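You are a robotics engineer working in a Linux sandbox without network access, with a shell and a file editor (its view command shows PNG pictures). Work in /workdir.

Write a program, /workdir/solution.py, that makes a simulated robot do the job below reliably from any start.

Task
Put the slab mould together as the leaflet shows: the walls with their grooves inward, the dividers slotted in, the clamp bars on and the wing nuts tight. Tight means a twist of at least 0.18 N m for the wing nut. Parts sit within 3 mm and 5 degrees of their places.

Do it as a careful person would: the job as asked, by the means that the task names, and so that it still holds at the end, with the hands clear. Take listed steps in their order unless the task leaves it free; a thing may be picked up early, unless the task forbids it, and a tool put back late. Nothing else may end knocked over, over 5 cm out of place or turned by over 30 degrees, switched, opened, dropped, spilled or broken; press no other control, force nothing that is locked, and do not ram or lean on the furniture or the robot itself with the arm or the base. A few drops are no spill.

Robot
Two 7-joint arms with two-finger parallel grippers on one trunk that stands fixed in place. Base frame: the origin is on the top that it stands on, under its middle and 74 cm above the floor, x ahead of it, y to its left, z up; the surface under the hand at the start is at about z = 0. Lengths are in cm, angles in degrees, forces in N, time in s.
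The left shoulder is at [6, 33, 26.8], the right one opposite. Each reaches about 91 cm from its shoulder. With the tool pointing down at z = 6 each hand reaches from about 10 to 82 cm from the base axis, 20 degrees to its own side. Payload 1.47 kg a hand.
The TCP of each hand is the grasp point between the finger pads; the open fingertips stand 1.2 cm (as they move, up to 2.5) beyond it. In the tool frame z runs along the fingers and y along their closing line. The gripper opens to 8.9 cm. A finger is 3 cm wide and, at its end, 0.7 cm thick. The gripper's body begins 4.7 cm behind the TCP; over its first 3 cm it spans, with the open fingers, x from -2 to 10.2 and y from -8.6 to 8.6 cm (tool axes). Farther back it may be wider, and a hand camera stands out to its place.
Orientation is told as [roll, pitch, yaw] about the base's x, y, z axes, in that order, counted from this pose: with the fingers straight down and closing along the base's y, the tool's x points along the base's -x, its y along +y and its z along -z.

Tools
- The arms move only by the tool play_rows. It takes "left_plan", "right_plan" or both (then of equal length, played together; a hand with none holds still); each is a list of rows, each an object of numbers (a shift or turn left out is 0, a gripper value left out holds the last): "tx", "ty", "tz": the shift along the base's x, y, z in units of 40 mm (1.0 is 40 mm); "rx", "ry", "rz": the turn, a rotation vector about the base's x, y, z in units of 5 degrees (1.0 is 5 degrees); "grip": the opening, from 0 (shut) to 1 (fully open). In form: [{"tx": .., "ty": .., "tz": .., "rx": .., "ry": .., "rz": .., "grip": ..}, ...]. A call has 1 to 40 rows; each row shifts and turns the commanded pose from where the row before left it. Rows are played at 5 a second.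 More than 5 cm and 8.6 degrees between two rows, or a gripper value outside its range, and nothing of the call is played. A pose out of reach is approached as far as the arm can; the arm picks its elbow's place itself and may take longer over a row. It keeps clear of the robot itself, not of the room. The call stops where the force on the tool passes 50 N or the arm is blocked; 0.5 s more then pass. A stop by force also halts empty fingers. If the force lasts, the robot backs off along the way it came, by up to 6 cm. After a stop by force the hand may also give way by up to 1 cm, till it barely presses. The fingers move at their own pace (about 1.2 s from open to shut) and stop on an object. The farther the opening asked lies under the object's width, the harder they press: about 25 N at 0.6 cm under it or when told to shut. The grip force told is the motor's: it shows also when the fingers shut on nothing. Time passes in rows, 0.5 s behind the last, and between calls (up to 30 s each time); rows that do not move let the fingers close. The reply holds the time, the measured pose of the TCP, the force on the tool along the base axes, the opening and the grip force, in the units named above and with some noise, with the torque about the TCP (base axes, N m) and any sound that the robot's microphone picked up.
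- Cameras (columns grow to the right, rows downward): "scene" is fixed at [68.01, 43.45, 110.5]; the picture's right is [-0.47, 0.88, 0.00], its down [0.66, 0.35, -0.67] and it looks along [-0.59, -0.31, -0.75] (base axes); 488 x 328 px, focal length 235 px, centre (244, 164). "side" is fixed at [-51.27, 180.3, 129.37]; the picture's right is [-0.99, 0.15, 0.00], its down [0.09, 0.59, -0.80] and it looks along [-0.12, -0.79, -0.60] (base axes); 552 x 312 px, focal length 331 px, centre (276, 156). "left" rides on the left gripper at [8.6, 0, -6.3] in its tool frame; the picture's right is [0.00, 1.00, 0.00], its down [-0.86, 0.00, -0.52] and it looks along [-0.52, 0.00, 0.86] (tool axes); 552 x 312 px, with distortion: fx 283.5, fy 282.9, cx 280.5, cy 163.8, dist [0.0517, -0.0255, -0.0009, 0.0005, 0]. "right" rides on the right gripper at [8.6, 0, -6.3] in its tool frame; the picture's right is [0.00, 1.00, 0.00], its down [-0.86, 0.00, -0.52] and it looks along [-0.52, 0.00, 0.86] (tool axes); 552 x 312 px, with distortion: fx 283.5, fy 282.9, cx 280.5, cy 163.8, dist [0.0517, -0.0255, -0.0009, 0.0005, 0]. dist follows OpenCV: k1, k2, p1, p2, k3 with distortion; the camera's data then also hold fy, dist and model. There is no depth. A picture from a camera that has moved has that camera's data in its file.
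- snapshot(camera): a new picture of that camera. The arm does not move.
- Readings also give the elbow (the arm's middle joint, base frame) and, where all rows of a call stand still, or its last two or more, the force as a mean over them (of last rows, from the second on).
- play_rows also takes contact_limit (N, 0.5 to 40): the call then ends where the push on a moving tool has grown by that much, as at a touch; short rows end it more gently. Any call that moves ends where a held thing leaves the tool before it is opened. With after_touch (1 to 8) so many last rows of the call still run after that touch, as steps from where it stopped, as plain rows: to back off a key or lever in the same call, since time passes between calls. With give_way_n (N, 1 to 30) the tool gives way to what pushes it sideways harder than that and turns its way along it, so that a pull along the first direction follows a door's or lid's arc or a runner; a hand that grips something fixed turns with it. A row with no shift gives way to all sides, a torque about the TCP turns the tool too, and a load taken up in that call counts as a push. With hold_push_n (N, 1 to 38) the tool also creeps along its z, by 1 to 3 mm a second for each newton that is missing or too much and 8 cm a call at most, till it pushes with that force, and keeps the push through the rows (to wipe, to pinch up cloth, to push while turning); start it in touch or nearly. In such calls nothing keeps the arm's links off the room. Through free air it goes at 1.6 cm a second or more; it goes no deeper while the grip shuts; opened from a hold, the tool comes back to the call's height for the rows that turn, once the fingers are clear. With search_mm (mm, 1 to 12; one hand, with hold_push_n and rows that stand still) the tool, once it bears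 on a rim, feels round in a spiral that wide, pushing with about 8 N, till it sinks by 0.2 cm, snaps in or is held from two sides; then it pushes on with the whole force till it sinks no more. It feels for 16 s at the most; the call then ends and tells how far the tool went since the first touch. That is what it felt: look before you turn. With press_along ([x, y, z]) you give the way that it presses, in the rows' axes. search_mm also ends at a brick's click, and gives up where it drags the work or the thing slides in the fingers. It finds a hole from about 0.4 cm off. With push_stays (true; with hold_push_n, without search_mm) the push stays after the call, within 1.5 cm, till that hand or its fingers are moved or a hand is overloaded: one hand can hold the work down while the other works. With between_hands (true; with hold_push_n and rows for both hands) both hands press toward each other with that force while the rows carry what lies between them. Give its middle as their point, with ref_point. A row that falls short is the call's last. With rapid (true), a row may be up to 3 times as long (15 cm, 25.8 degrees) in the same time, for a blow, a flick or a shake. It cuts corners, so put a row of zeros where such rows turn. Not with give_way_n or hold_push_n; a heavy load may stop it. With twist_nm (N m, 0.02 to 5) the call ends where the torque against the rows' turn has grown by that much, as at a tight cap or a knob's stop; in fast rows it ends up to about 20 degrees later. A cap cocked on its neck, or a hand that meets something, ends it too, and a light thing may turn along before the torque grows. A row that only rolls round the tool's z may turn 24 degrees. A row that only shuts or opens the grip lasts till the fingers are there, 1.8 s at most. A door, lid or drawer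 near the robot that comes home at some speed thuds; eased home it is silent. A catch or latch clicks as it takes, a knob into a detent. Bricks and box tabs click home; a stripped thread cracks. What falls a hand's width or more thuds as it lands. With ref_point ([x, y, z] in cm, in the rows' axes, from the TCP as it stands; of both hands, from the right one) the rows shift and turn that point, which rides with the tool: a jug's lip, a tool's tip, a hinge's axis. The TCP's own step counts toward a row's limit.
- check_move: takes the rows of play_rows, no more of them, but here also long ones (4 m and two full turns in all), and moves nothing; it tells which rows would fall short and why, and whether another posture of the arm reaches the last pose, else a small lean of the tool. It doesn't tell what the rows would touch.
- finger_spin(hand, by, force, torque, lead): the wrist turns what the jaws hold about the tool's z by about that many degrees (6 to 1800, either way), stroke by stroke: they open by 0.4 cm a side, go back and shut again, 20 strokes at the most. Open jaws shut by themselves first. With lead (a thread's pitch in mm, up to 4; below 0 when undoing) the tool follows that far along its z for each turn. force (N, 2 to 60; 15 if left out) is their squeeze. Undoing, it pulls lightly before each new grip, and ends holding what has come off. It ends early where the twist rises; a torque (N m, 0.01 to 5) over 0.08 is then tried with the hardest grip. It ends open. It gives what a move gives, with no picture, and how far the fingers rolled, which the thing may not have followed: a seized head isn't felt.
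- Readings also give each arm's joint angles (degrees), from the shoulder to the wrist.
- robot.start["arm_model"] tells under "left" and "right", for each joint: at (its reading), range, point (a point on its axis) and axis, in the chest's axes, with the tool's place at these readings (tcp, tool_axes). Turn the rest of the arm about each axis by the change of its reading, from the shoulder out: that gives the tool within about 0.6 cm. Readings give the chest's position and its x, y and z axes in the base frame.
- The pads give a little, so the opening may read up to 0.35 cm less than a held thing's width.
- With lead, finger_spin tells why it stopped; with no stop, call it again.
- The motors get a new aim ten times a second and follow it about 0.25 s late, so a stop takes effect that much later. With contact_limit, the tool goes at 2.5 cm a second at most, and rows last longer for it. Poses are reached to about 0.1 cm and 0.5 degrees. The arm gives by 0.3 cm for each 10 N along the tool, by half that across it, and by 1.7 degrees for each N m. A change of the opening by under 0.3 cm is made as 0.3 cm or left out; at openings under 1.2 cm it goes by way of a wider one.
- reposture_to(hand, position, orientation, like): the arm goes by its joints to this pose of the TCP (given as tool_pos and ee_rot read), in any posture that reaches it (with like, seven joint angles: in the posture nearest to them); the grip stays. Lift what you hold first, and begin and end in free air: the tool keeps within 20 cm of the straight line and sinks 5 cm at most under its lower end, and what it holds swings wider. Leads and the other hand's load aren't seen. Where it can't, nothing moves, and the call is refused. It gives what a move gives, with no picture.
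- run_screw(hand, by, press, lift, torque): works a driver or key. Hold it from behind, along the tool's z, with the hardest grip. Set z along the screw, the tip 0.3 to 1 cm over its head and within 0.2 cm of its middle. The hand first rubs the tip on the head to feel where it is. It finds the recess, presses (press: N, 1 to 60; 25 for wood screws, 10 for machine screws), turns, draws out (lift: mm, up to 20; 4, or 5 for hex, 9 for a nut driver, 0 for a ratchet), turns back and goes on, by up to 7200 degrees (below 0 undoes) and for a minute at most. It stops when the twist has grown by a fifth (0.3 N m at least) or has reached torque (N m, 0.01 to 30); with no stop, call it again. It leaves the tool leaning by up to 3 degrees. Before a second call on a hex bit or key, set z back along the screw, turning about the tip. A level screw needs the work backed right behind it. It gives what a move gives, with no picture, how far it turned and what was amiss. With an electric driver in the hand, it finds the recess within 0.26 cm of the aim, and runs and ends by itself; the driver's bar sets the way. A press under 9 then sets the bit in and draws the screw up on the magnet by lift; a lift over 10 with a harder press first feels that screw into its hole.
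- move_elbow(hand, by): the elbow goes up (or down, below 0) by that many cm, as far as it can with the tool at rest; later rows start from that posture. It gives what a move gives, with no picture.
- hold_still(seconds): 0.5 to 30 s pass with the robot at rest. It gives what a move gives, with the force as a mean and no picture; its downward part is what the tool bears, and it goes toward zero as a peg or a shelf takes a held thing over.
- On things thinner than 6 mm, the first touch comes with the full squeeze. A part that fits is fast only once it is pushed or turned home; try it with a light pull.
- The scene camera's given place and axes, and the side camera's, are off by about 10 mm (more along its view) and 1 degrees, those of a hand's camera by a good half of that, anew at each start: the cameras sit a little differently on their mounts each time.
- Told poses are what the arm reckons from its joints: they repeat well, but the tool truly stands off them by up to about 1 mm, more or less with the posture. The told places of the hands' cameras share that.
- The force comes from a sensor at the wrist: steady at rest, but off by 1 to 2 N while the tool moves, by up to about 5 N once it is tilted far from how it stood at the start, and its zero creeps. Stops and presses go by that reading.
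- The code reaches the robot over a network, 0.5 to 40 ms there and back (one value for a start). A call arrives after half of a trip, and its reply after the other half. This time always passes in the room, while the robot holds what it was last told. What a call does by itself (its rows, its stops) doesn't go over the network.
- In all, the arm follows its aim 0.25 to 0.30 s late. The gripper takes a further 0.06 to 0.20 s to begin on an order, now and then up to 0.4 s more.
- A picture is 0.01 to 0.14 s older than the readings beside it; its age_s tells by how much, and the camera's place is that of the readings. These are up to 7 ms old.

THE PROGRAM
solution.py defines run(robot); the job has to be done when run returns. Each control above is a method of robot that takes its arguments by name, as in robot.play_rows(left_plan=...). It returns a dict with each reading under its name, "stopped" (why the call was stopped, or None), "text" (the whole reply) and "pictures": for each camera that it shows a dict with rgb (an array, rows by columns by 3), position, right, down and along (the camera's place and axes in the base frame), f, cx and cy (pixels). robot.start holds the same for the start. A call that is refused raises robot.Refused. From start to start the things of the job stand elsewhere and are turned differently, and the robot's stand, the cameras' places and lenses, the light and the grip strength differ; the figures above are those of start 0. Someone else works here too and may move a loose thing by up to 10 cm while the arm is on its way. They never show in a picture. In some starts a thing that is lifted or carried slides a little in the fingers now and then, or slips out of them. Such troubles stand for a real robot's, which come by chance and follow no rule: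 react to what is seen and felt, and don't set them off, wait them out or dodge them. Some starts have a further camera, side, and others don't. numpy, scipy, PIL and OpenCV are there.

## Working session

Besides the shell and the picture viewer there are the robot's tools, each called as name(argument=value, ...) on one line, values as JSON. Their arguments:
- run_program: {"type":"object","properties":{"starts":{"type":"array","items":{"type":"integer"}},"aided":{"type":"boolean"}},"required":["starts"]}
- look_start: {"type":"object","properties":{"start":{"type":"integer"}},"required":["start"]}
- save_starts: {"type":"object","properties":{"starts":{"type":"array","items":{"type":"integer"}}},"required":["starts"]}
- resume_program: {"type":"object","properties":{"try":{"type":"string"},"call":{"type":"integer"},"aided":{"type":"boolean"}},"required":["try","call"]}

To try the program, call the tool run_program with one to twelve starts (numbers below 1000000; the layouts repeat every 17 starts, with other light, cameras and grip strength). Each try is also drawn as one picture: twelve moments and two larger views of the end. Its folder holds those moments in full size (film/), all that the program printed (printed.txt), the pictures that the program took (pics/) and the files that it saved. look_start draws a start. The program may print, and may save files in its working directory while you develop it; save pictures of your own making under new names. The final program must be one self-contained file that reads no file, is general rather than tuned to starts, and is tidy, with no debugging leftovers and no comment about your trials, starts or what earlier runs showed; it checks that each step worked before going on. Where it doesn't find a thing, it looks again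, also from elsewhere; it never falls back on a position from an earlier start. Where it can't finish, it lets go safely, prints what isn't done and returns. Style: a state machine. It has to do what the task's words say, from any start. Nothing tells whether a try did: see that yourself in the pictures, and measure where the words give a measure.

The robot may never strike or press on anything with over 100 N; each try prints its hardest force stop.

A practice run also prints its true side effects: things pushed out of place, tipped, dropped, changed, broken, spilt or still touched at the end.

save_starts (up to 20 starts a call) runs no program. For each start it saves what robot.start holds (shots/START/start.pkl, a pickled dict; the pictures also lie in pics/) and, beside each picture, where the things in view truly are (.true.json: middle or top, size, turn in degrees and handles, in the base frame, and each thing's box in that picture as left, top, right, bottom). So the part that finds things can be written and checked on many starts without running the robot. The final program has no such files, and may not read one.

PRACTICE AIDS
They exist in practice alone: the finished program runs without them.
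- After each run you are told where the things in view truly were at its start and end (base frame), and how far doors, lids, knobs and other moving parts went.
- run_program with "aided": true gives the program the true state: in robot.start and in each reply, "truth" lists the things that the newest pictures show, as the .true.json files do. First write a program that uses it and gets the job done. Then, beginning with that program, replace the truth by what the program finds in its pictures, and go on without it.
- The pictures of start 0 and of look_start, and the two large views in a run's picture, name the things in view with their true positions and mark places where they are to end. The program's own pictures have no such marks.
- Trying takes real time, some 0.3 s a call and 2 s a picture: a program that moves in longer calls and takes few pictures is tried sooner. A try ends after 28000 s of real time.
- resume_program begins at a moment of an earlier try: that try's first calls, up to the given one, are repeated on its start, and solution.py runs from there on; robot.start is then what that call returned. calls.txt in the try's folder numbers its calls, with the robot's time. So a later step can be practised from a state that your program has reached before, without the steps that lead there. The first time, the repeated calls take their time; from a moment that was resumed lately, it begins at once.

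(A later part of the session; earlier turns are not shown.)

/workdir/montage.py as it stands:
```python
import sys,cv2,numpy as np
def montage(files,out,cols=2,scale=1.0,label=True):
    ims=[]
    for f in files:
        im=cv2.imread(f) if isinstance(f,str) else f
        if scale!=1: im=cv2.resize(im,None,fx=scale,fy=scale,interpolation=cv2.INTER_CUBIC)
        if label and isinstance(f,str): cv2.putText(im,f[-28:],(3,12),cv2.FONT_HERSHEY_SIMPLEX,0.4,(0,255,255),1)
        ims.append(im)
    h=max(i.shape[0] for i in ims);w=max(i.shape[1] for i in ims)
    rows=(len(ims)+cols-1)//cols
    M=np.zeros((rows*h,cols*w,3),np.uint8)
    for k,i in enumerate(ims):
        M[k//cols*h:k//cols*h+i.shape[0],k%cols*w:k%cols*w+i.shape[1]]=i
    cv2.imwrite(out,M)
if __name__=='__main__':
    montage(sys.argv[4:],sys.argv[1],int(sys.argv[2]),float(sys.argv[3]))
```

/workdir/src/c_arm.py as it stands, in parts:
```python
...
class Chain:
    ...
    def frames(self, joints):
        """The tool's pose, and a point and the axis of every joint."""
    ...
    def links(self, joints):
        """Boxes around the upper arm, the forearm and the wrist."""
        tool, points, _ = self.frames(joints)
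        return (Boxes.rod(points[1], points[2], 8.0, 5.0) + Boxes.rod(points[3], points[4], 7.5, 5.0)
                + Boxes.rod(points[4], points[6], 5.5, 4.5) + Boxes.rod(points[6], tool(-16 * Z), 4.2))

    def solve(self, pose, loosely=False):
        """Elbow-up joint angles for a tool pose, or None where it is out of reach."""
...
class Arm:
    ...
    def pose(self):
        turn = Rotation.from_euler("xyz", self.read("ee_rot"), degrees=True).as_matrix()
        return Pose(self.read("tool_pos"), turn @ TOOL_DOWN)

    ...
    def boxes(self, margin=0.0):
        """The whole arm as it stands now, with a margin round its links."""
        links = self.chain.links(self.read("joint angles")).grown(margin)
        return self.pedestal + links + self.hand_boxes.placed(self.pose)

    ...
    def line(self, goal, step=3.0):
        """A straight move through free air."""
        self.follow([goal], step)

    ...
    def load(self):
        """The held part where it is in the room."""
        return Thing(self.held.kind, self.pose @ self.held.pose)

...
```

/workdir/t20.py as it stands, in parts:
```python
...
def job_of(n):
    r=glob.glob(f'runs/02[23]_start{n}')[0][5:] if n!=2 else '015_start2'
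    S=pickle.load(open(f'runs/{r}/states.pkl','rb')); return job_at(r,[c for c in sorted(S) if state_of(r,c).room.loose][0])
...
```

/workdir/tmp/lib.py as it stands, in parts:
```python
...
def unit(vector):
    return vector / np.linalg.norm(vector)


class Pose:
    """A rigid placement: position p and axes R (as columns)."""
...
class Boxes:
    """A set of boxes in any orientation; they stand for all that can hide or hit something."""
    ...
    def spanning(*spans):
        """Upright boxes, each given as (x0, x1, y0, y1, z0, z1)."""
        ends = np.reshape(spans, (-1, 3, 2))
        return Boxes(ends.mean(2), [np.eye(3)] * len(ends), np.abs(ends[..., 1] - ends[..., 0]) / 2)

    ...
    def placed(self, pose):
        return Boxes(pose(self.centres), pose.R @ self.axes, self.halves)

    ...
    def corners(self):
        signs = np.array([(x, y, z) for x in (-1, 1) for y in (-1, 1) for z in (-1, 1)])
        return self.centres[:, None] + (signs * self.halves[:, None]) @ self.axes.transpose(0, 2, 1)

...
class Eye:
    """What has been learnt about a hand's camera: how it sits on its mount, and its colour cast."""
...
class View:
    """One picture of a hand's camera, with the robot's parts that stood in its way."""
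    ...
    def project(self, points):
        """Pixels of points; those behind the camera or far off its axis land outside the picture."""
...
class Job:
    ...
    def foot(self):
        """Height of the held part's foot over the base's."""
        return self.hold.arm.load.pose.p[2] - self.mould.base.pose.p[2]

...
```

```bash
cd /workdir && grep -c TROUBLE runs/027_*/out.txt; grep -c "leant" runs/027_*/out.txt; ls shots/2 shots/15 shots/2/pics; python montage.py tmp/m1.png 2 1.6 shots/2/pics/*scene.png shots/15/pics/*scene.png shots/2/pics/*side.png shots/15/pics/*side.png 2>&1 | tail -2
```

```text
runs/027_start1/out.txt:0
runs/027_start12/out.txt:0
runs/027_start15/out.txt:5
runs/027_start2/out.txt:2
runs/027_start3/out.txt:0
runs/027_start5/out.txt:2
runs/027_start6/out.txt:1
runs/027_start9/out.txt:0
runs/027_start1/out.txt:0
runs/027_start12/out.txt:0
runs/027_start15/out.txt:4
runs/027_start2/out.txt:2
runs/027_start3/out.txt:0
runs/027_start5/out.txt:0
runs/027_start6/out.txt:0
runs/027_start9/out.txt:0
shots/15:
pics
start.pkl

shots/2:
pics
start.pkl

shots/2/pics:
000_left.json
000_left.png
000_left.true.json
000_right.json
000_right.png
000_right.true.json
000_scene.json
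000_scene.png
000_scene.true.json
000_side.json
000_side.png
000_side.true.json
```

View /workdir/tmp/m1.png

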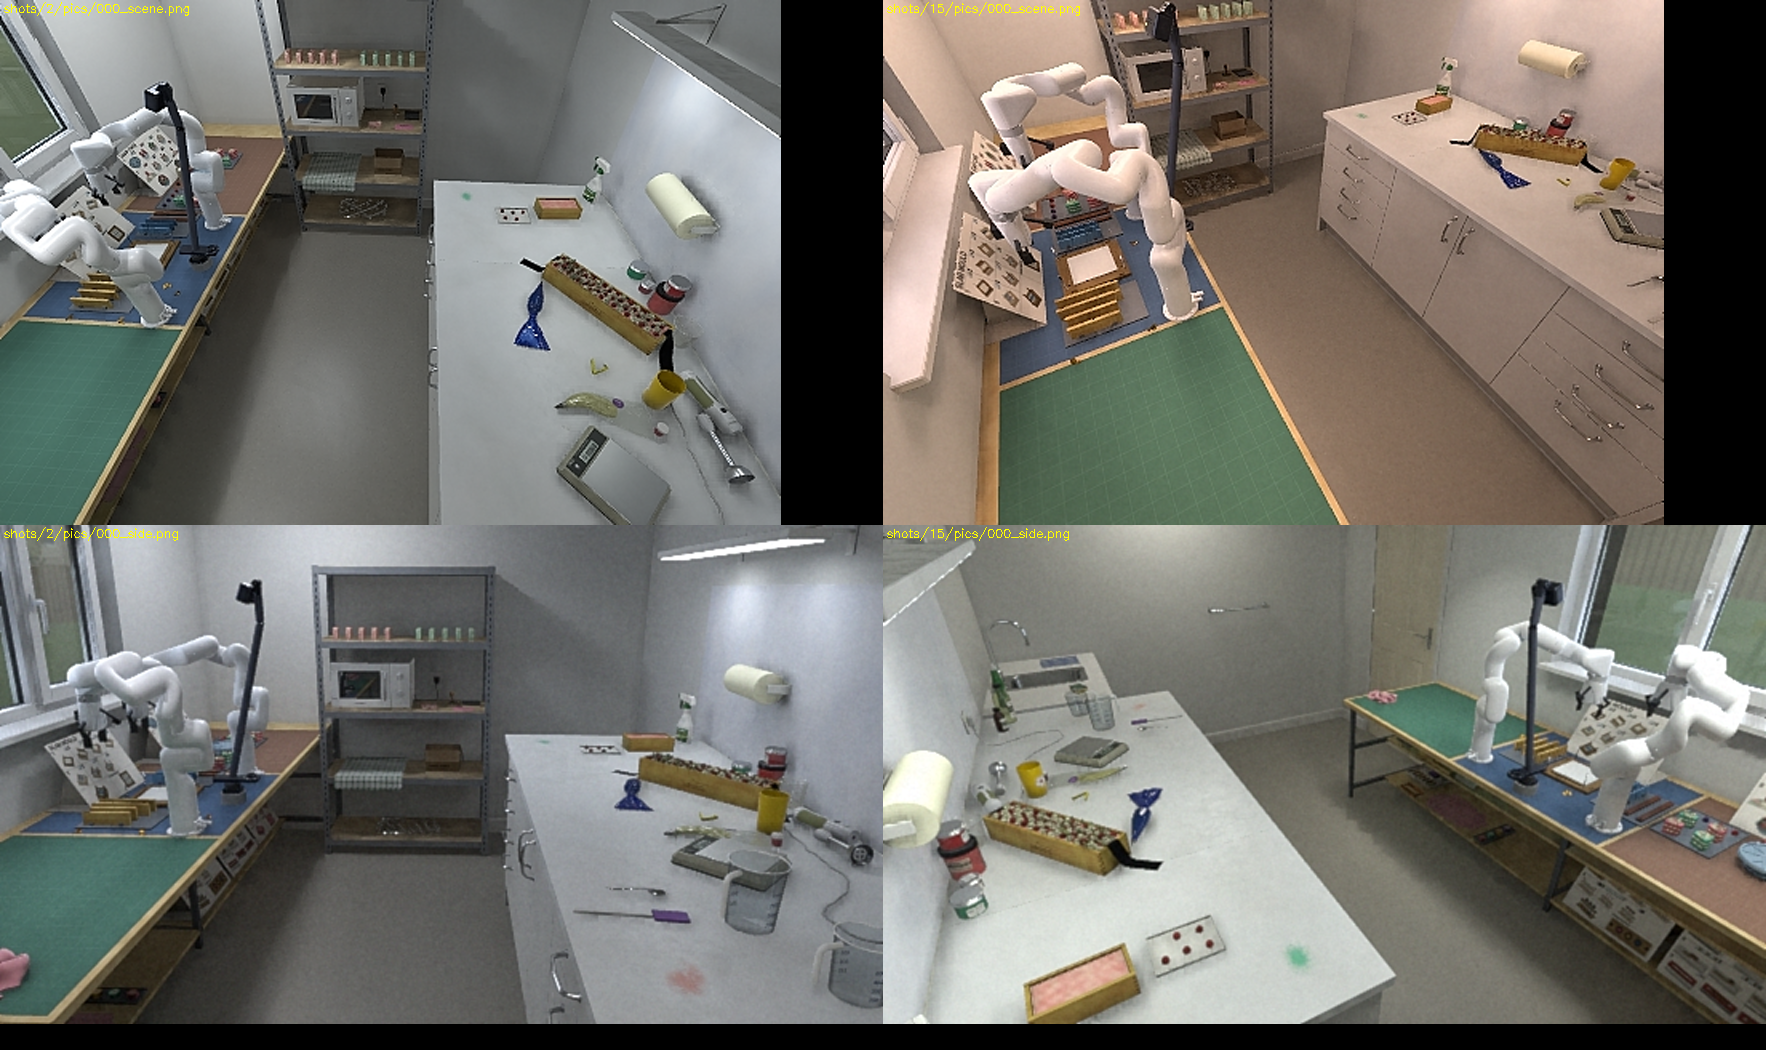

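View /workdir/runs/027_start15/film.png

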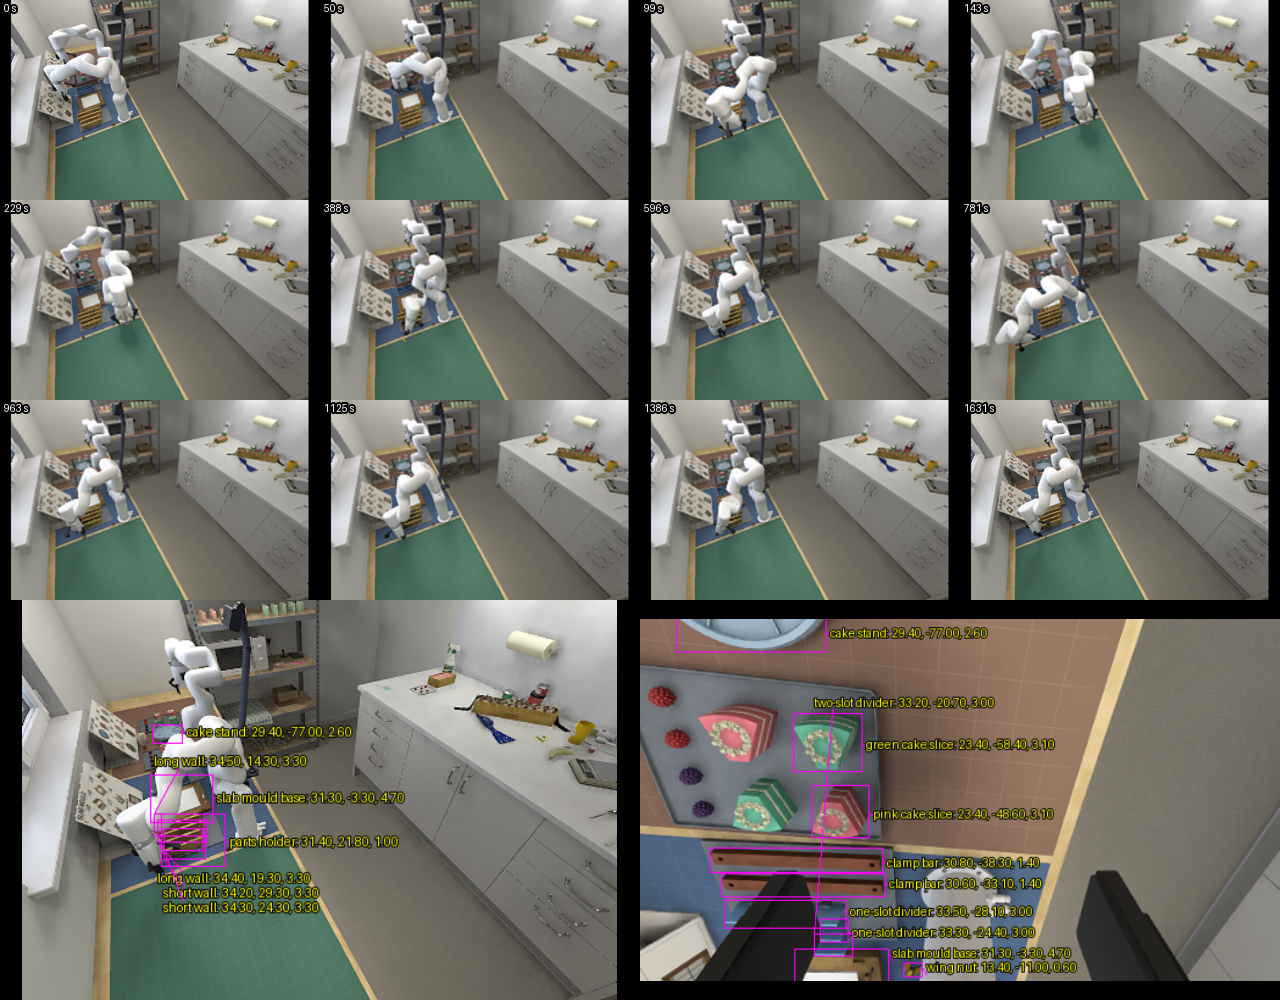

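```bash
cd /workdir && cat > t26.py <<'E'
from off import *
from t20 import job_of
job=job_of(15); arm=job.arms[0]
print(job.bench.p,job.bench.yaw)
for j in ([-27.9,25.9,24.3,106.5,-13.9,84.1,0.4],[-22.1,26.6,12.4,105.4,-2.5,79.3,18.5],[-9.1,23.6,4.7,108.2,-6.9,77.4,-5.8],[-1.5,23.2,0.4,108.7,-11.6,76.4,-17.3],[1.6,27.2,-6.9,104.8,-0.4,82.6,-26.1],[-31.3,26.7,26.8,107.3,-7.6,78.3,14.1]):
    t,p,a=arm.chain.frames(np.array(j,float)); print(t.p,p[4],p[5],p[6],'max x of links',arm.chain.links(np.array(j,float)).corners()[...,0].max(1))
for n in range(17):
    T=[]
    for f in glob.glob(f'shots/{n}/pics/*.true.json'):
        d=json.load(open(f)); d=d if isinstance(d,list) else list(d.values())[0]
        T+=d
    L={tuple(t['centre']):t for t in T if 'leaflet' in t['name']}
    cams=[os.path.basename(f)[4:-5] for f in glob.glob(f'shots/{n}/pics/000_s*.json') if 'true' not in f]
    print(n,[(t['name'],t['centre'],t['yaw']) for t in L.values()],cams)
E
python t26.py
```

```text
[31.366 -3.133  0.   ] -90.00000000000003
[46.003 39.889 10.313] [53.359 39.345 35.067] [53.359 39.345 35.067] [54.301 39.364 22.773] max x of links [29.331 61.286 60.129 58.621]
[47.646 40.356  8.865] [53.353 42.91  33.926] [53.353 42.91  33.926] [55.05  42.404 21.725] max x of links [29.855 62.294 61.117 60.156]
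[47.611 38.644  9.351] [53.027 37.219 34.566] [53.027 37.219 34.566] [54.925 37.924 22.404] max x of links [26.895 61.509 61.052 59.477]
[48.208 38.278  9.562] [53.011 33.972 34.574] [53.011 33.972 34.574] [55.174 35.523 22.535] max x of links [26.849 61.169 61.378 60.577]
[46.748 37.42   8.841] [54.541 36.513 33.451] [54.541 36.513 33.451] [55.259 37.311 21.168] max x of links [28.994 63.328 61.012 59.333]
[47.785 37.576  9.22 ] [53.02  40.379 34.358] [53.02  40.379 34.358] [55.003 39.186 22.248] max x of links [29.418 61.051 61.155 59.987]Traceback (most recent call last):
  File "/workdir/t26.py", line 11, in <module>
    T+=d
TypeError: 'float' object is not iterable
```

```bash
cd /workdir && cat > t27.py <<'E'
from off import *
from t20 import job_of
def cam(n,name):
    j=json.load(open(f'shots/{n}/pics/000_{name}.json')); j['rgb']=cv2.imread(f'shots/{n}/pics/000_{name}.png')[...,::-1].copy(); return View(j,Eye(),Boxes())
def drawbox(im,v,boxes,k,col=(0,0,255)):
    for c in boxes.corners():
        for a in range(8):
            for b in (1,2,4):
                if not a&b:
                    P=v.project(np.linspace(c[a],c[a|b],60)); ok=P[:,0]>-900
                    for p,q,o in zip(P,P[1:],ok[:-1]&ok[1:]):
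                        if o: cv2.line(im,tuple(((p+.5)*k).astype(int)),tuple(((q+.5)*k).astype(int)),col,1)
if __name__=='__main__':
    for n in range(17):
        job=job_of(n); f=job.room.fixtures; foot=Pose(f.centres[2],f.axes[2])@Pose((0,-29.75,-75))
        out=[]
        for name in ('scene','side'):
            if os.path.exists(f'shots/{n}/pics/000_{name}.json'): out.append((name,cam(n,name).pose.p.round(0)))
        print(n,foot.p,round(foot.yaw,1),out)
E
python t27.py; python - <<'E'
import cv2
a=cv2.imread('/workdir/shots/15/pics/000_scene.png')[40:300,0:200]; b=cv2.imread('/workdir/shots/15/pics/000_side.png')[20:200,372:552]
import numpy as np
a=cv2.resize(a,None,fx=4,fy=4,interpolation=cv2.INTER_CUBIC); b=cv2.resize(b,None,fx=5,fy=5,interpolation=cv2.INTER_CUBIC)
im=np.zeros((1040,1700,3),np.uint8); im[:,:800]=a; im[:900,800:]=b; cv2.imwrite('/workdir/tmp/m1.png',im)
E
```

```text
0 [48.571 -2.352  0.   ] -90.0 [('scene', array([ 68.,  43., 110.])), ('side', array([-51., 180., 129.]))]
1 [ 69.863 -21.629   0.   ] -46.5 [('scene', array([  58., -222.,  121.])), ('side', array([  73., -167.,  152.]))]
2 [48.421 -5.607  0.   ] -88.5 [('scene', array([-102.,  132.,  134.])), ('side', array([-91., 244.,  85.]))]
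3 [49.596 -2.76   0.   ] -90.0 [('scene', array([ 20., 118., 122.])), ('side', array([-159., -110.,  123.]))]
4 [ 44.733 -12.781   0.   ] -90.0 [('scene', array([ 44.,  12., 142.])), ('side', array([ -61., -127.,  142.]))]
5 [ 48.534 -11.005   0.   ] -87.0 [('scene', array([ -47., -138.,  131.])), ('side', array([-142., -108.,  144.]))]
6 [49.615 -3.16   0.   ] -88.5 [('scene', array([ 23., 119., 107.])), ('side', array([-41., 169.,  66.]))]
7 [ 49.459 -30.142   0.   ] -91.5 [('scene', array([-144., -154.,  118.])), ('side', array([ -33., -167.,  118.]))]
8 [ 49.913 -15.244   0.   ] -90.0 [('scene', array([ 65.,   7., 123.])), ('side', array([-181., -132.,  145.]))]
9 [ 48.644 -24.995   0.   ] -90.0 [('scene', array([-133., -138.,  114.])), ('side', array([ 55., 115., 133.]))]
10 [ 49.604 -13.508   0.   ] -88.5 [('scene', array([-10.,  -2.,  77.])), ('side', array([ 24., 114., 100.]))]
11 [ 49.2 -22.8   0. ] -90.0 [('scene', array([-177., -149.,  150.])), ('side', array([ 59., -59., 128.]))]
12 [ 48.877 -14.461   0.   ] -93.0 [('scene', array([-9., -2., 77.])), ('side', array([ 37., 123.,  51.]))]
13 [48.457 29.128  0.   ] -91.5 [('scene', array([ 33.,  85., 146.])), ('side', array([-25., 178., 101.]))]
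14 [48.841  5.716  0.   ] -90.0 [('scene', array([-114.,  146.,  126.])), ('side', array([ 63.,   2., 126.]))]
15 [49.366 -3.133  0.   ] -90.0 [('scene', array([ 16., 125., 107.])), ('side', array([-163., -116.,  107.]))]
16 [ 49.6 -32.8   0. ] -90.0 [('scene', array([-161., -148.,  112.])), ('side', array([  52., -116.,  112.]))]
```

View /workdir/tmp/m1.png

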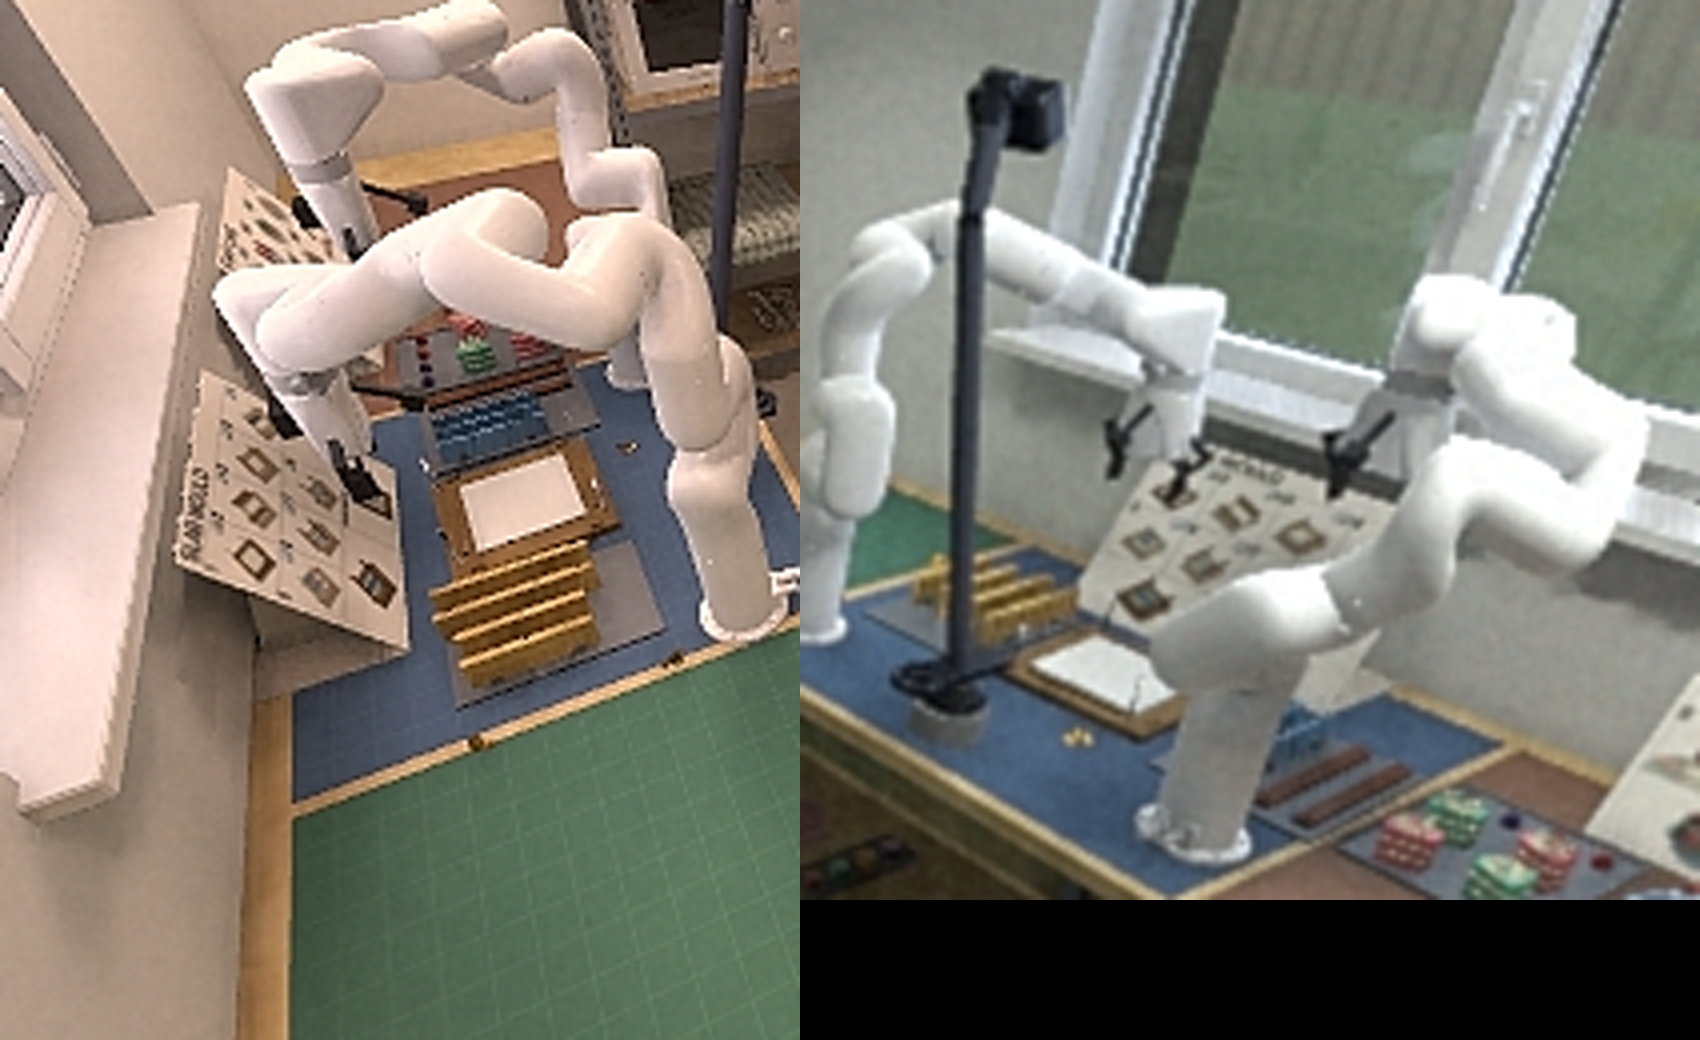

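```bash
cd /workdir && cat > t28.py <<'E'
from t27 import *
def ray(v,p): return v.pose.R@unit(np.r_[(np.array(p)-.5-v.centre)/v.focal,1])
def tri(*vp):
    A=np.zeros((3,3)); b=np.zeros(3)
    for v,p in vp: d=ray(v,p); M=np.eye(3)-np.outer(d,d); A+=M; b+=M@v.pose.p
    return np.linalg.solve(A,b)
def onz(v,p,z): d=ray(v,p); return v.pose.p+d*(z-v.pose.p[2])/d[2]
a,b=cam(15,'scene'),cam(15,'side')
c=tri((a,(26.2,235.8)),(b,(409,87))); print('sill corner',c)
for z in (30,33,36): print(z,onz(a,(26.2,235.8),z),onz(a,(49.5,90.8),z),onz(b,(409,87),z),onz(b,(552,127),z))
print('wall foot',onz(a,(238/4,40+1000/4),0),onz(a,(255/4,40+660/4),0))
print('leaflet foot',onz(a,(408/4,40+650/4),0),'top',onz(a,(180/4,40+560/4),26.8))
print('2nd leaflet foot',onz(b,(372+(1585-800)/5,20+828/5),0),'top',onz(a,(230/4,40+168/4),26.8))
ims=[]
for n,name in ((15,'scene'),(6,'side'),(12,'side'),(9,'side'),(1,'scene'),(16,'side')):
    v=cam(n,name); job=job_of(n); f=job.room.fixtures; foot=Pose(f.centres[2],f.axes[2])@Pose((0,-29.75,-75))
    im=cv2.resize(v.rgb[...,::-1],None,fx=2,fy=2,interpolation=cv2.INTER_CUBIC)
    drawbox(im,v,Boxes.spanning((-80,70,9.5,19.5,32,36)).placed(foot),2); drawbox(im,v,Boxes(f.centres[:1],f.axes[:1],f.halves[:1]),2,(0,255,0))
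    cv2.imwrite(f'tmp/s{len(ims)}.png',im); ims.append(f'tmp/s{len(ims)}.png')
os.system('python montage.py tmp/m1.png 2 0.85 '+' '.join(ims))
E
python t28.py
```

```text
sill corner [60.716 53.64  33.864]
30 [64.232 48.567 30.   ] [ 64.45  -85.052  30.   ] [69.414 61.123 30.   ] [ 76.528 -44.575  30.   ]
33 [62.336 51.572 33.   ] [ 62.546 -76.823  33.   ] [60.378 54.241 33.   ] [ 67.214 -47.339  33.   ]
36 [60.44  54.577 36.   ] [ 60.641 -68.594  36.   ] [51.342 47.36  36.   ] [ 57.901 -50.104  36.   ]
wall foot [67.417 55.936  0.   ] [66.98   5.341  0.   ]
leaflet foot [47.776 13.653  0.   ] top [62.242 14.611 26.8  ]
2nd leaflet foot [ 49.57  -55.096  -0.   ] top [  61.791 -109.463   26.8  ]
```

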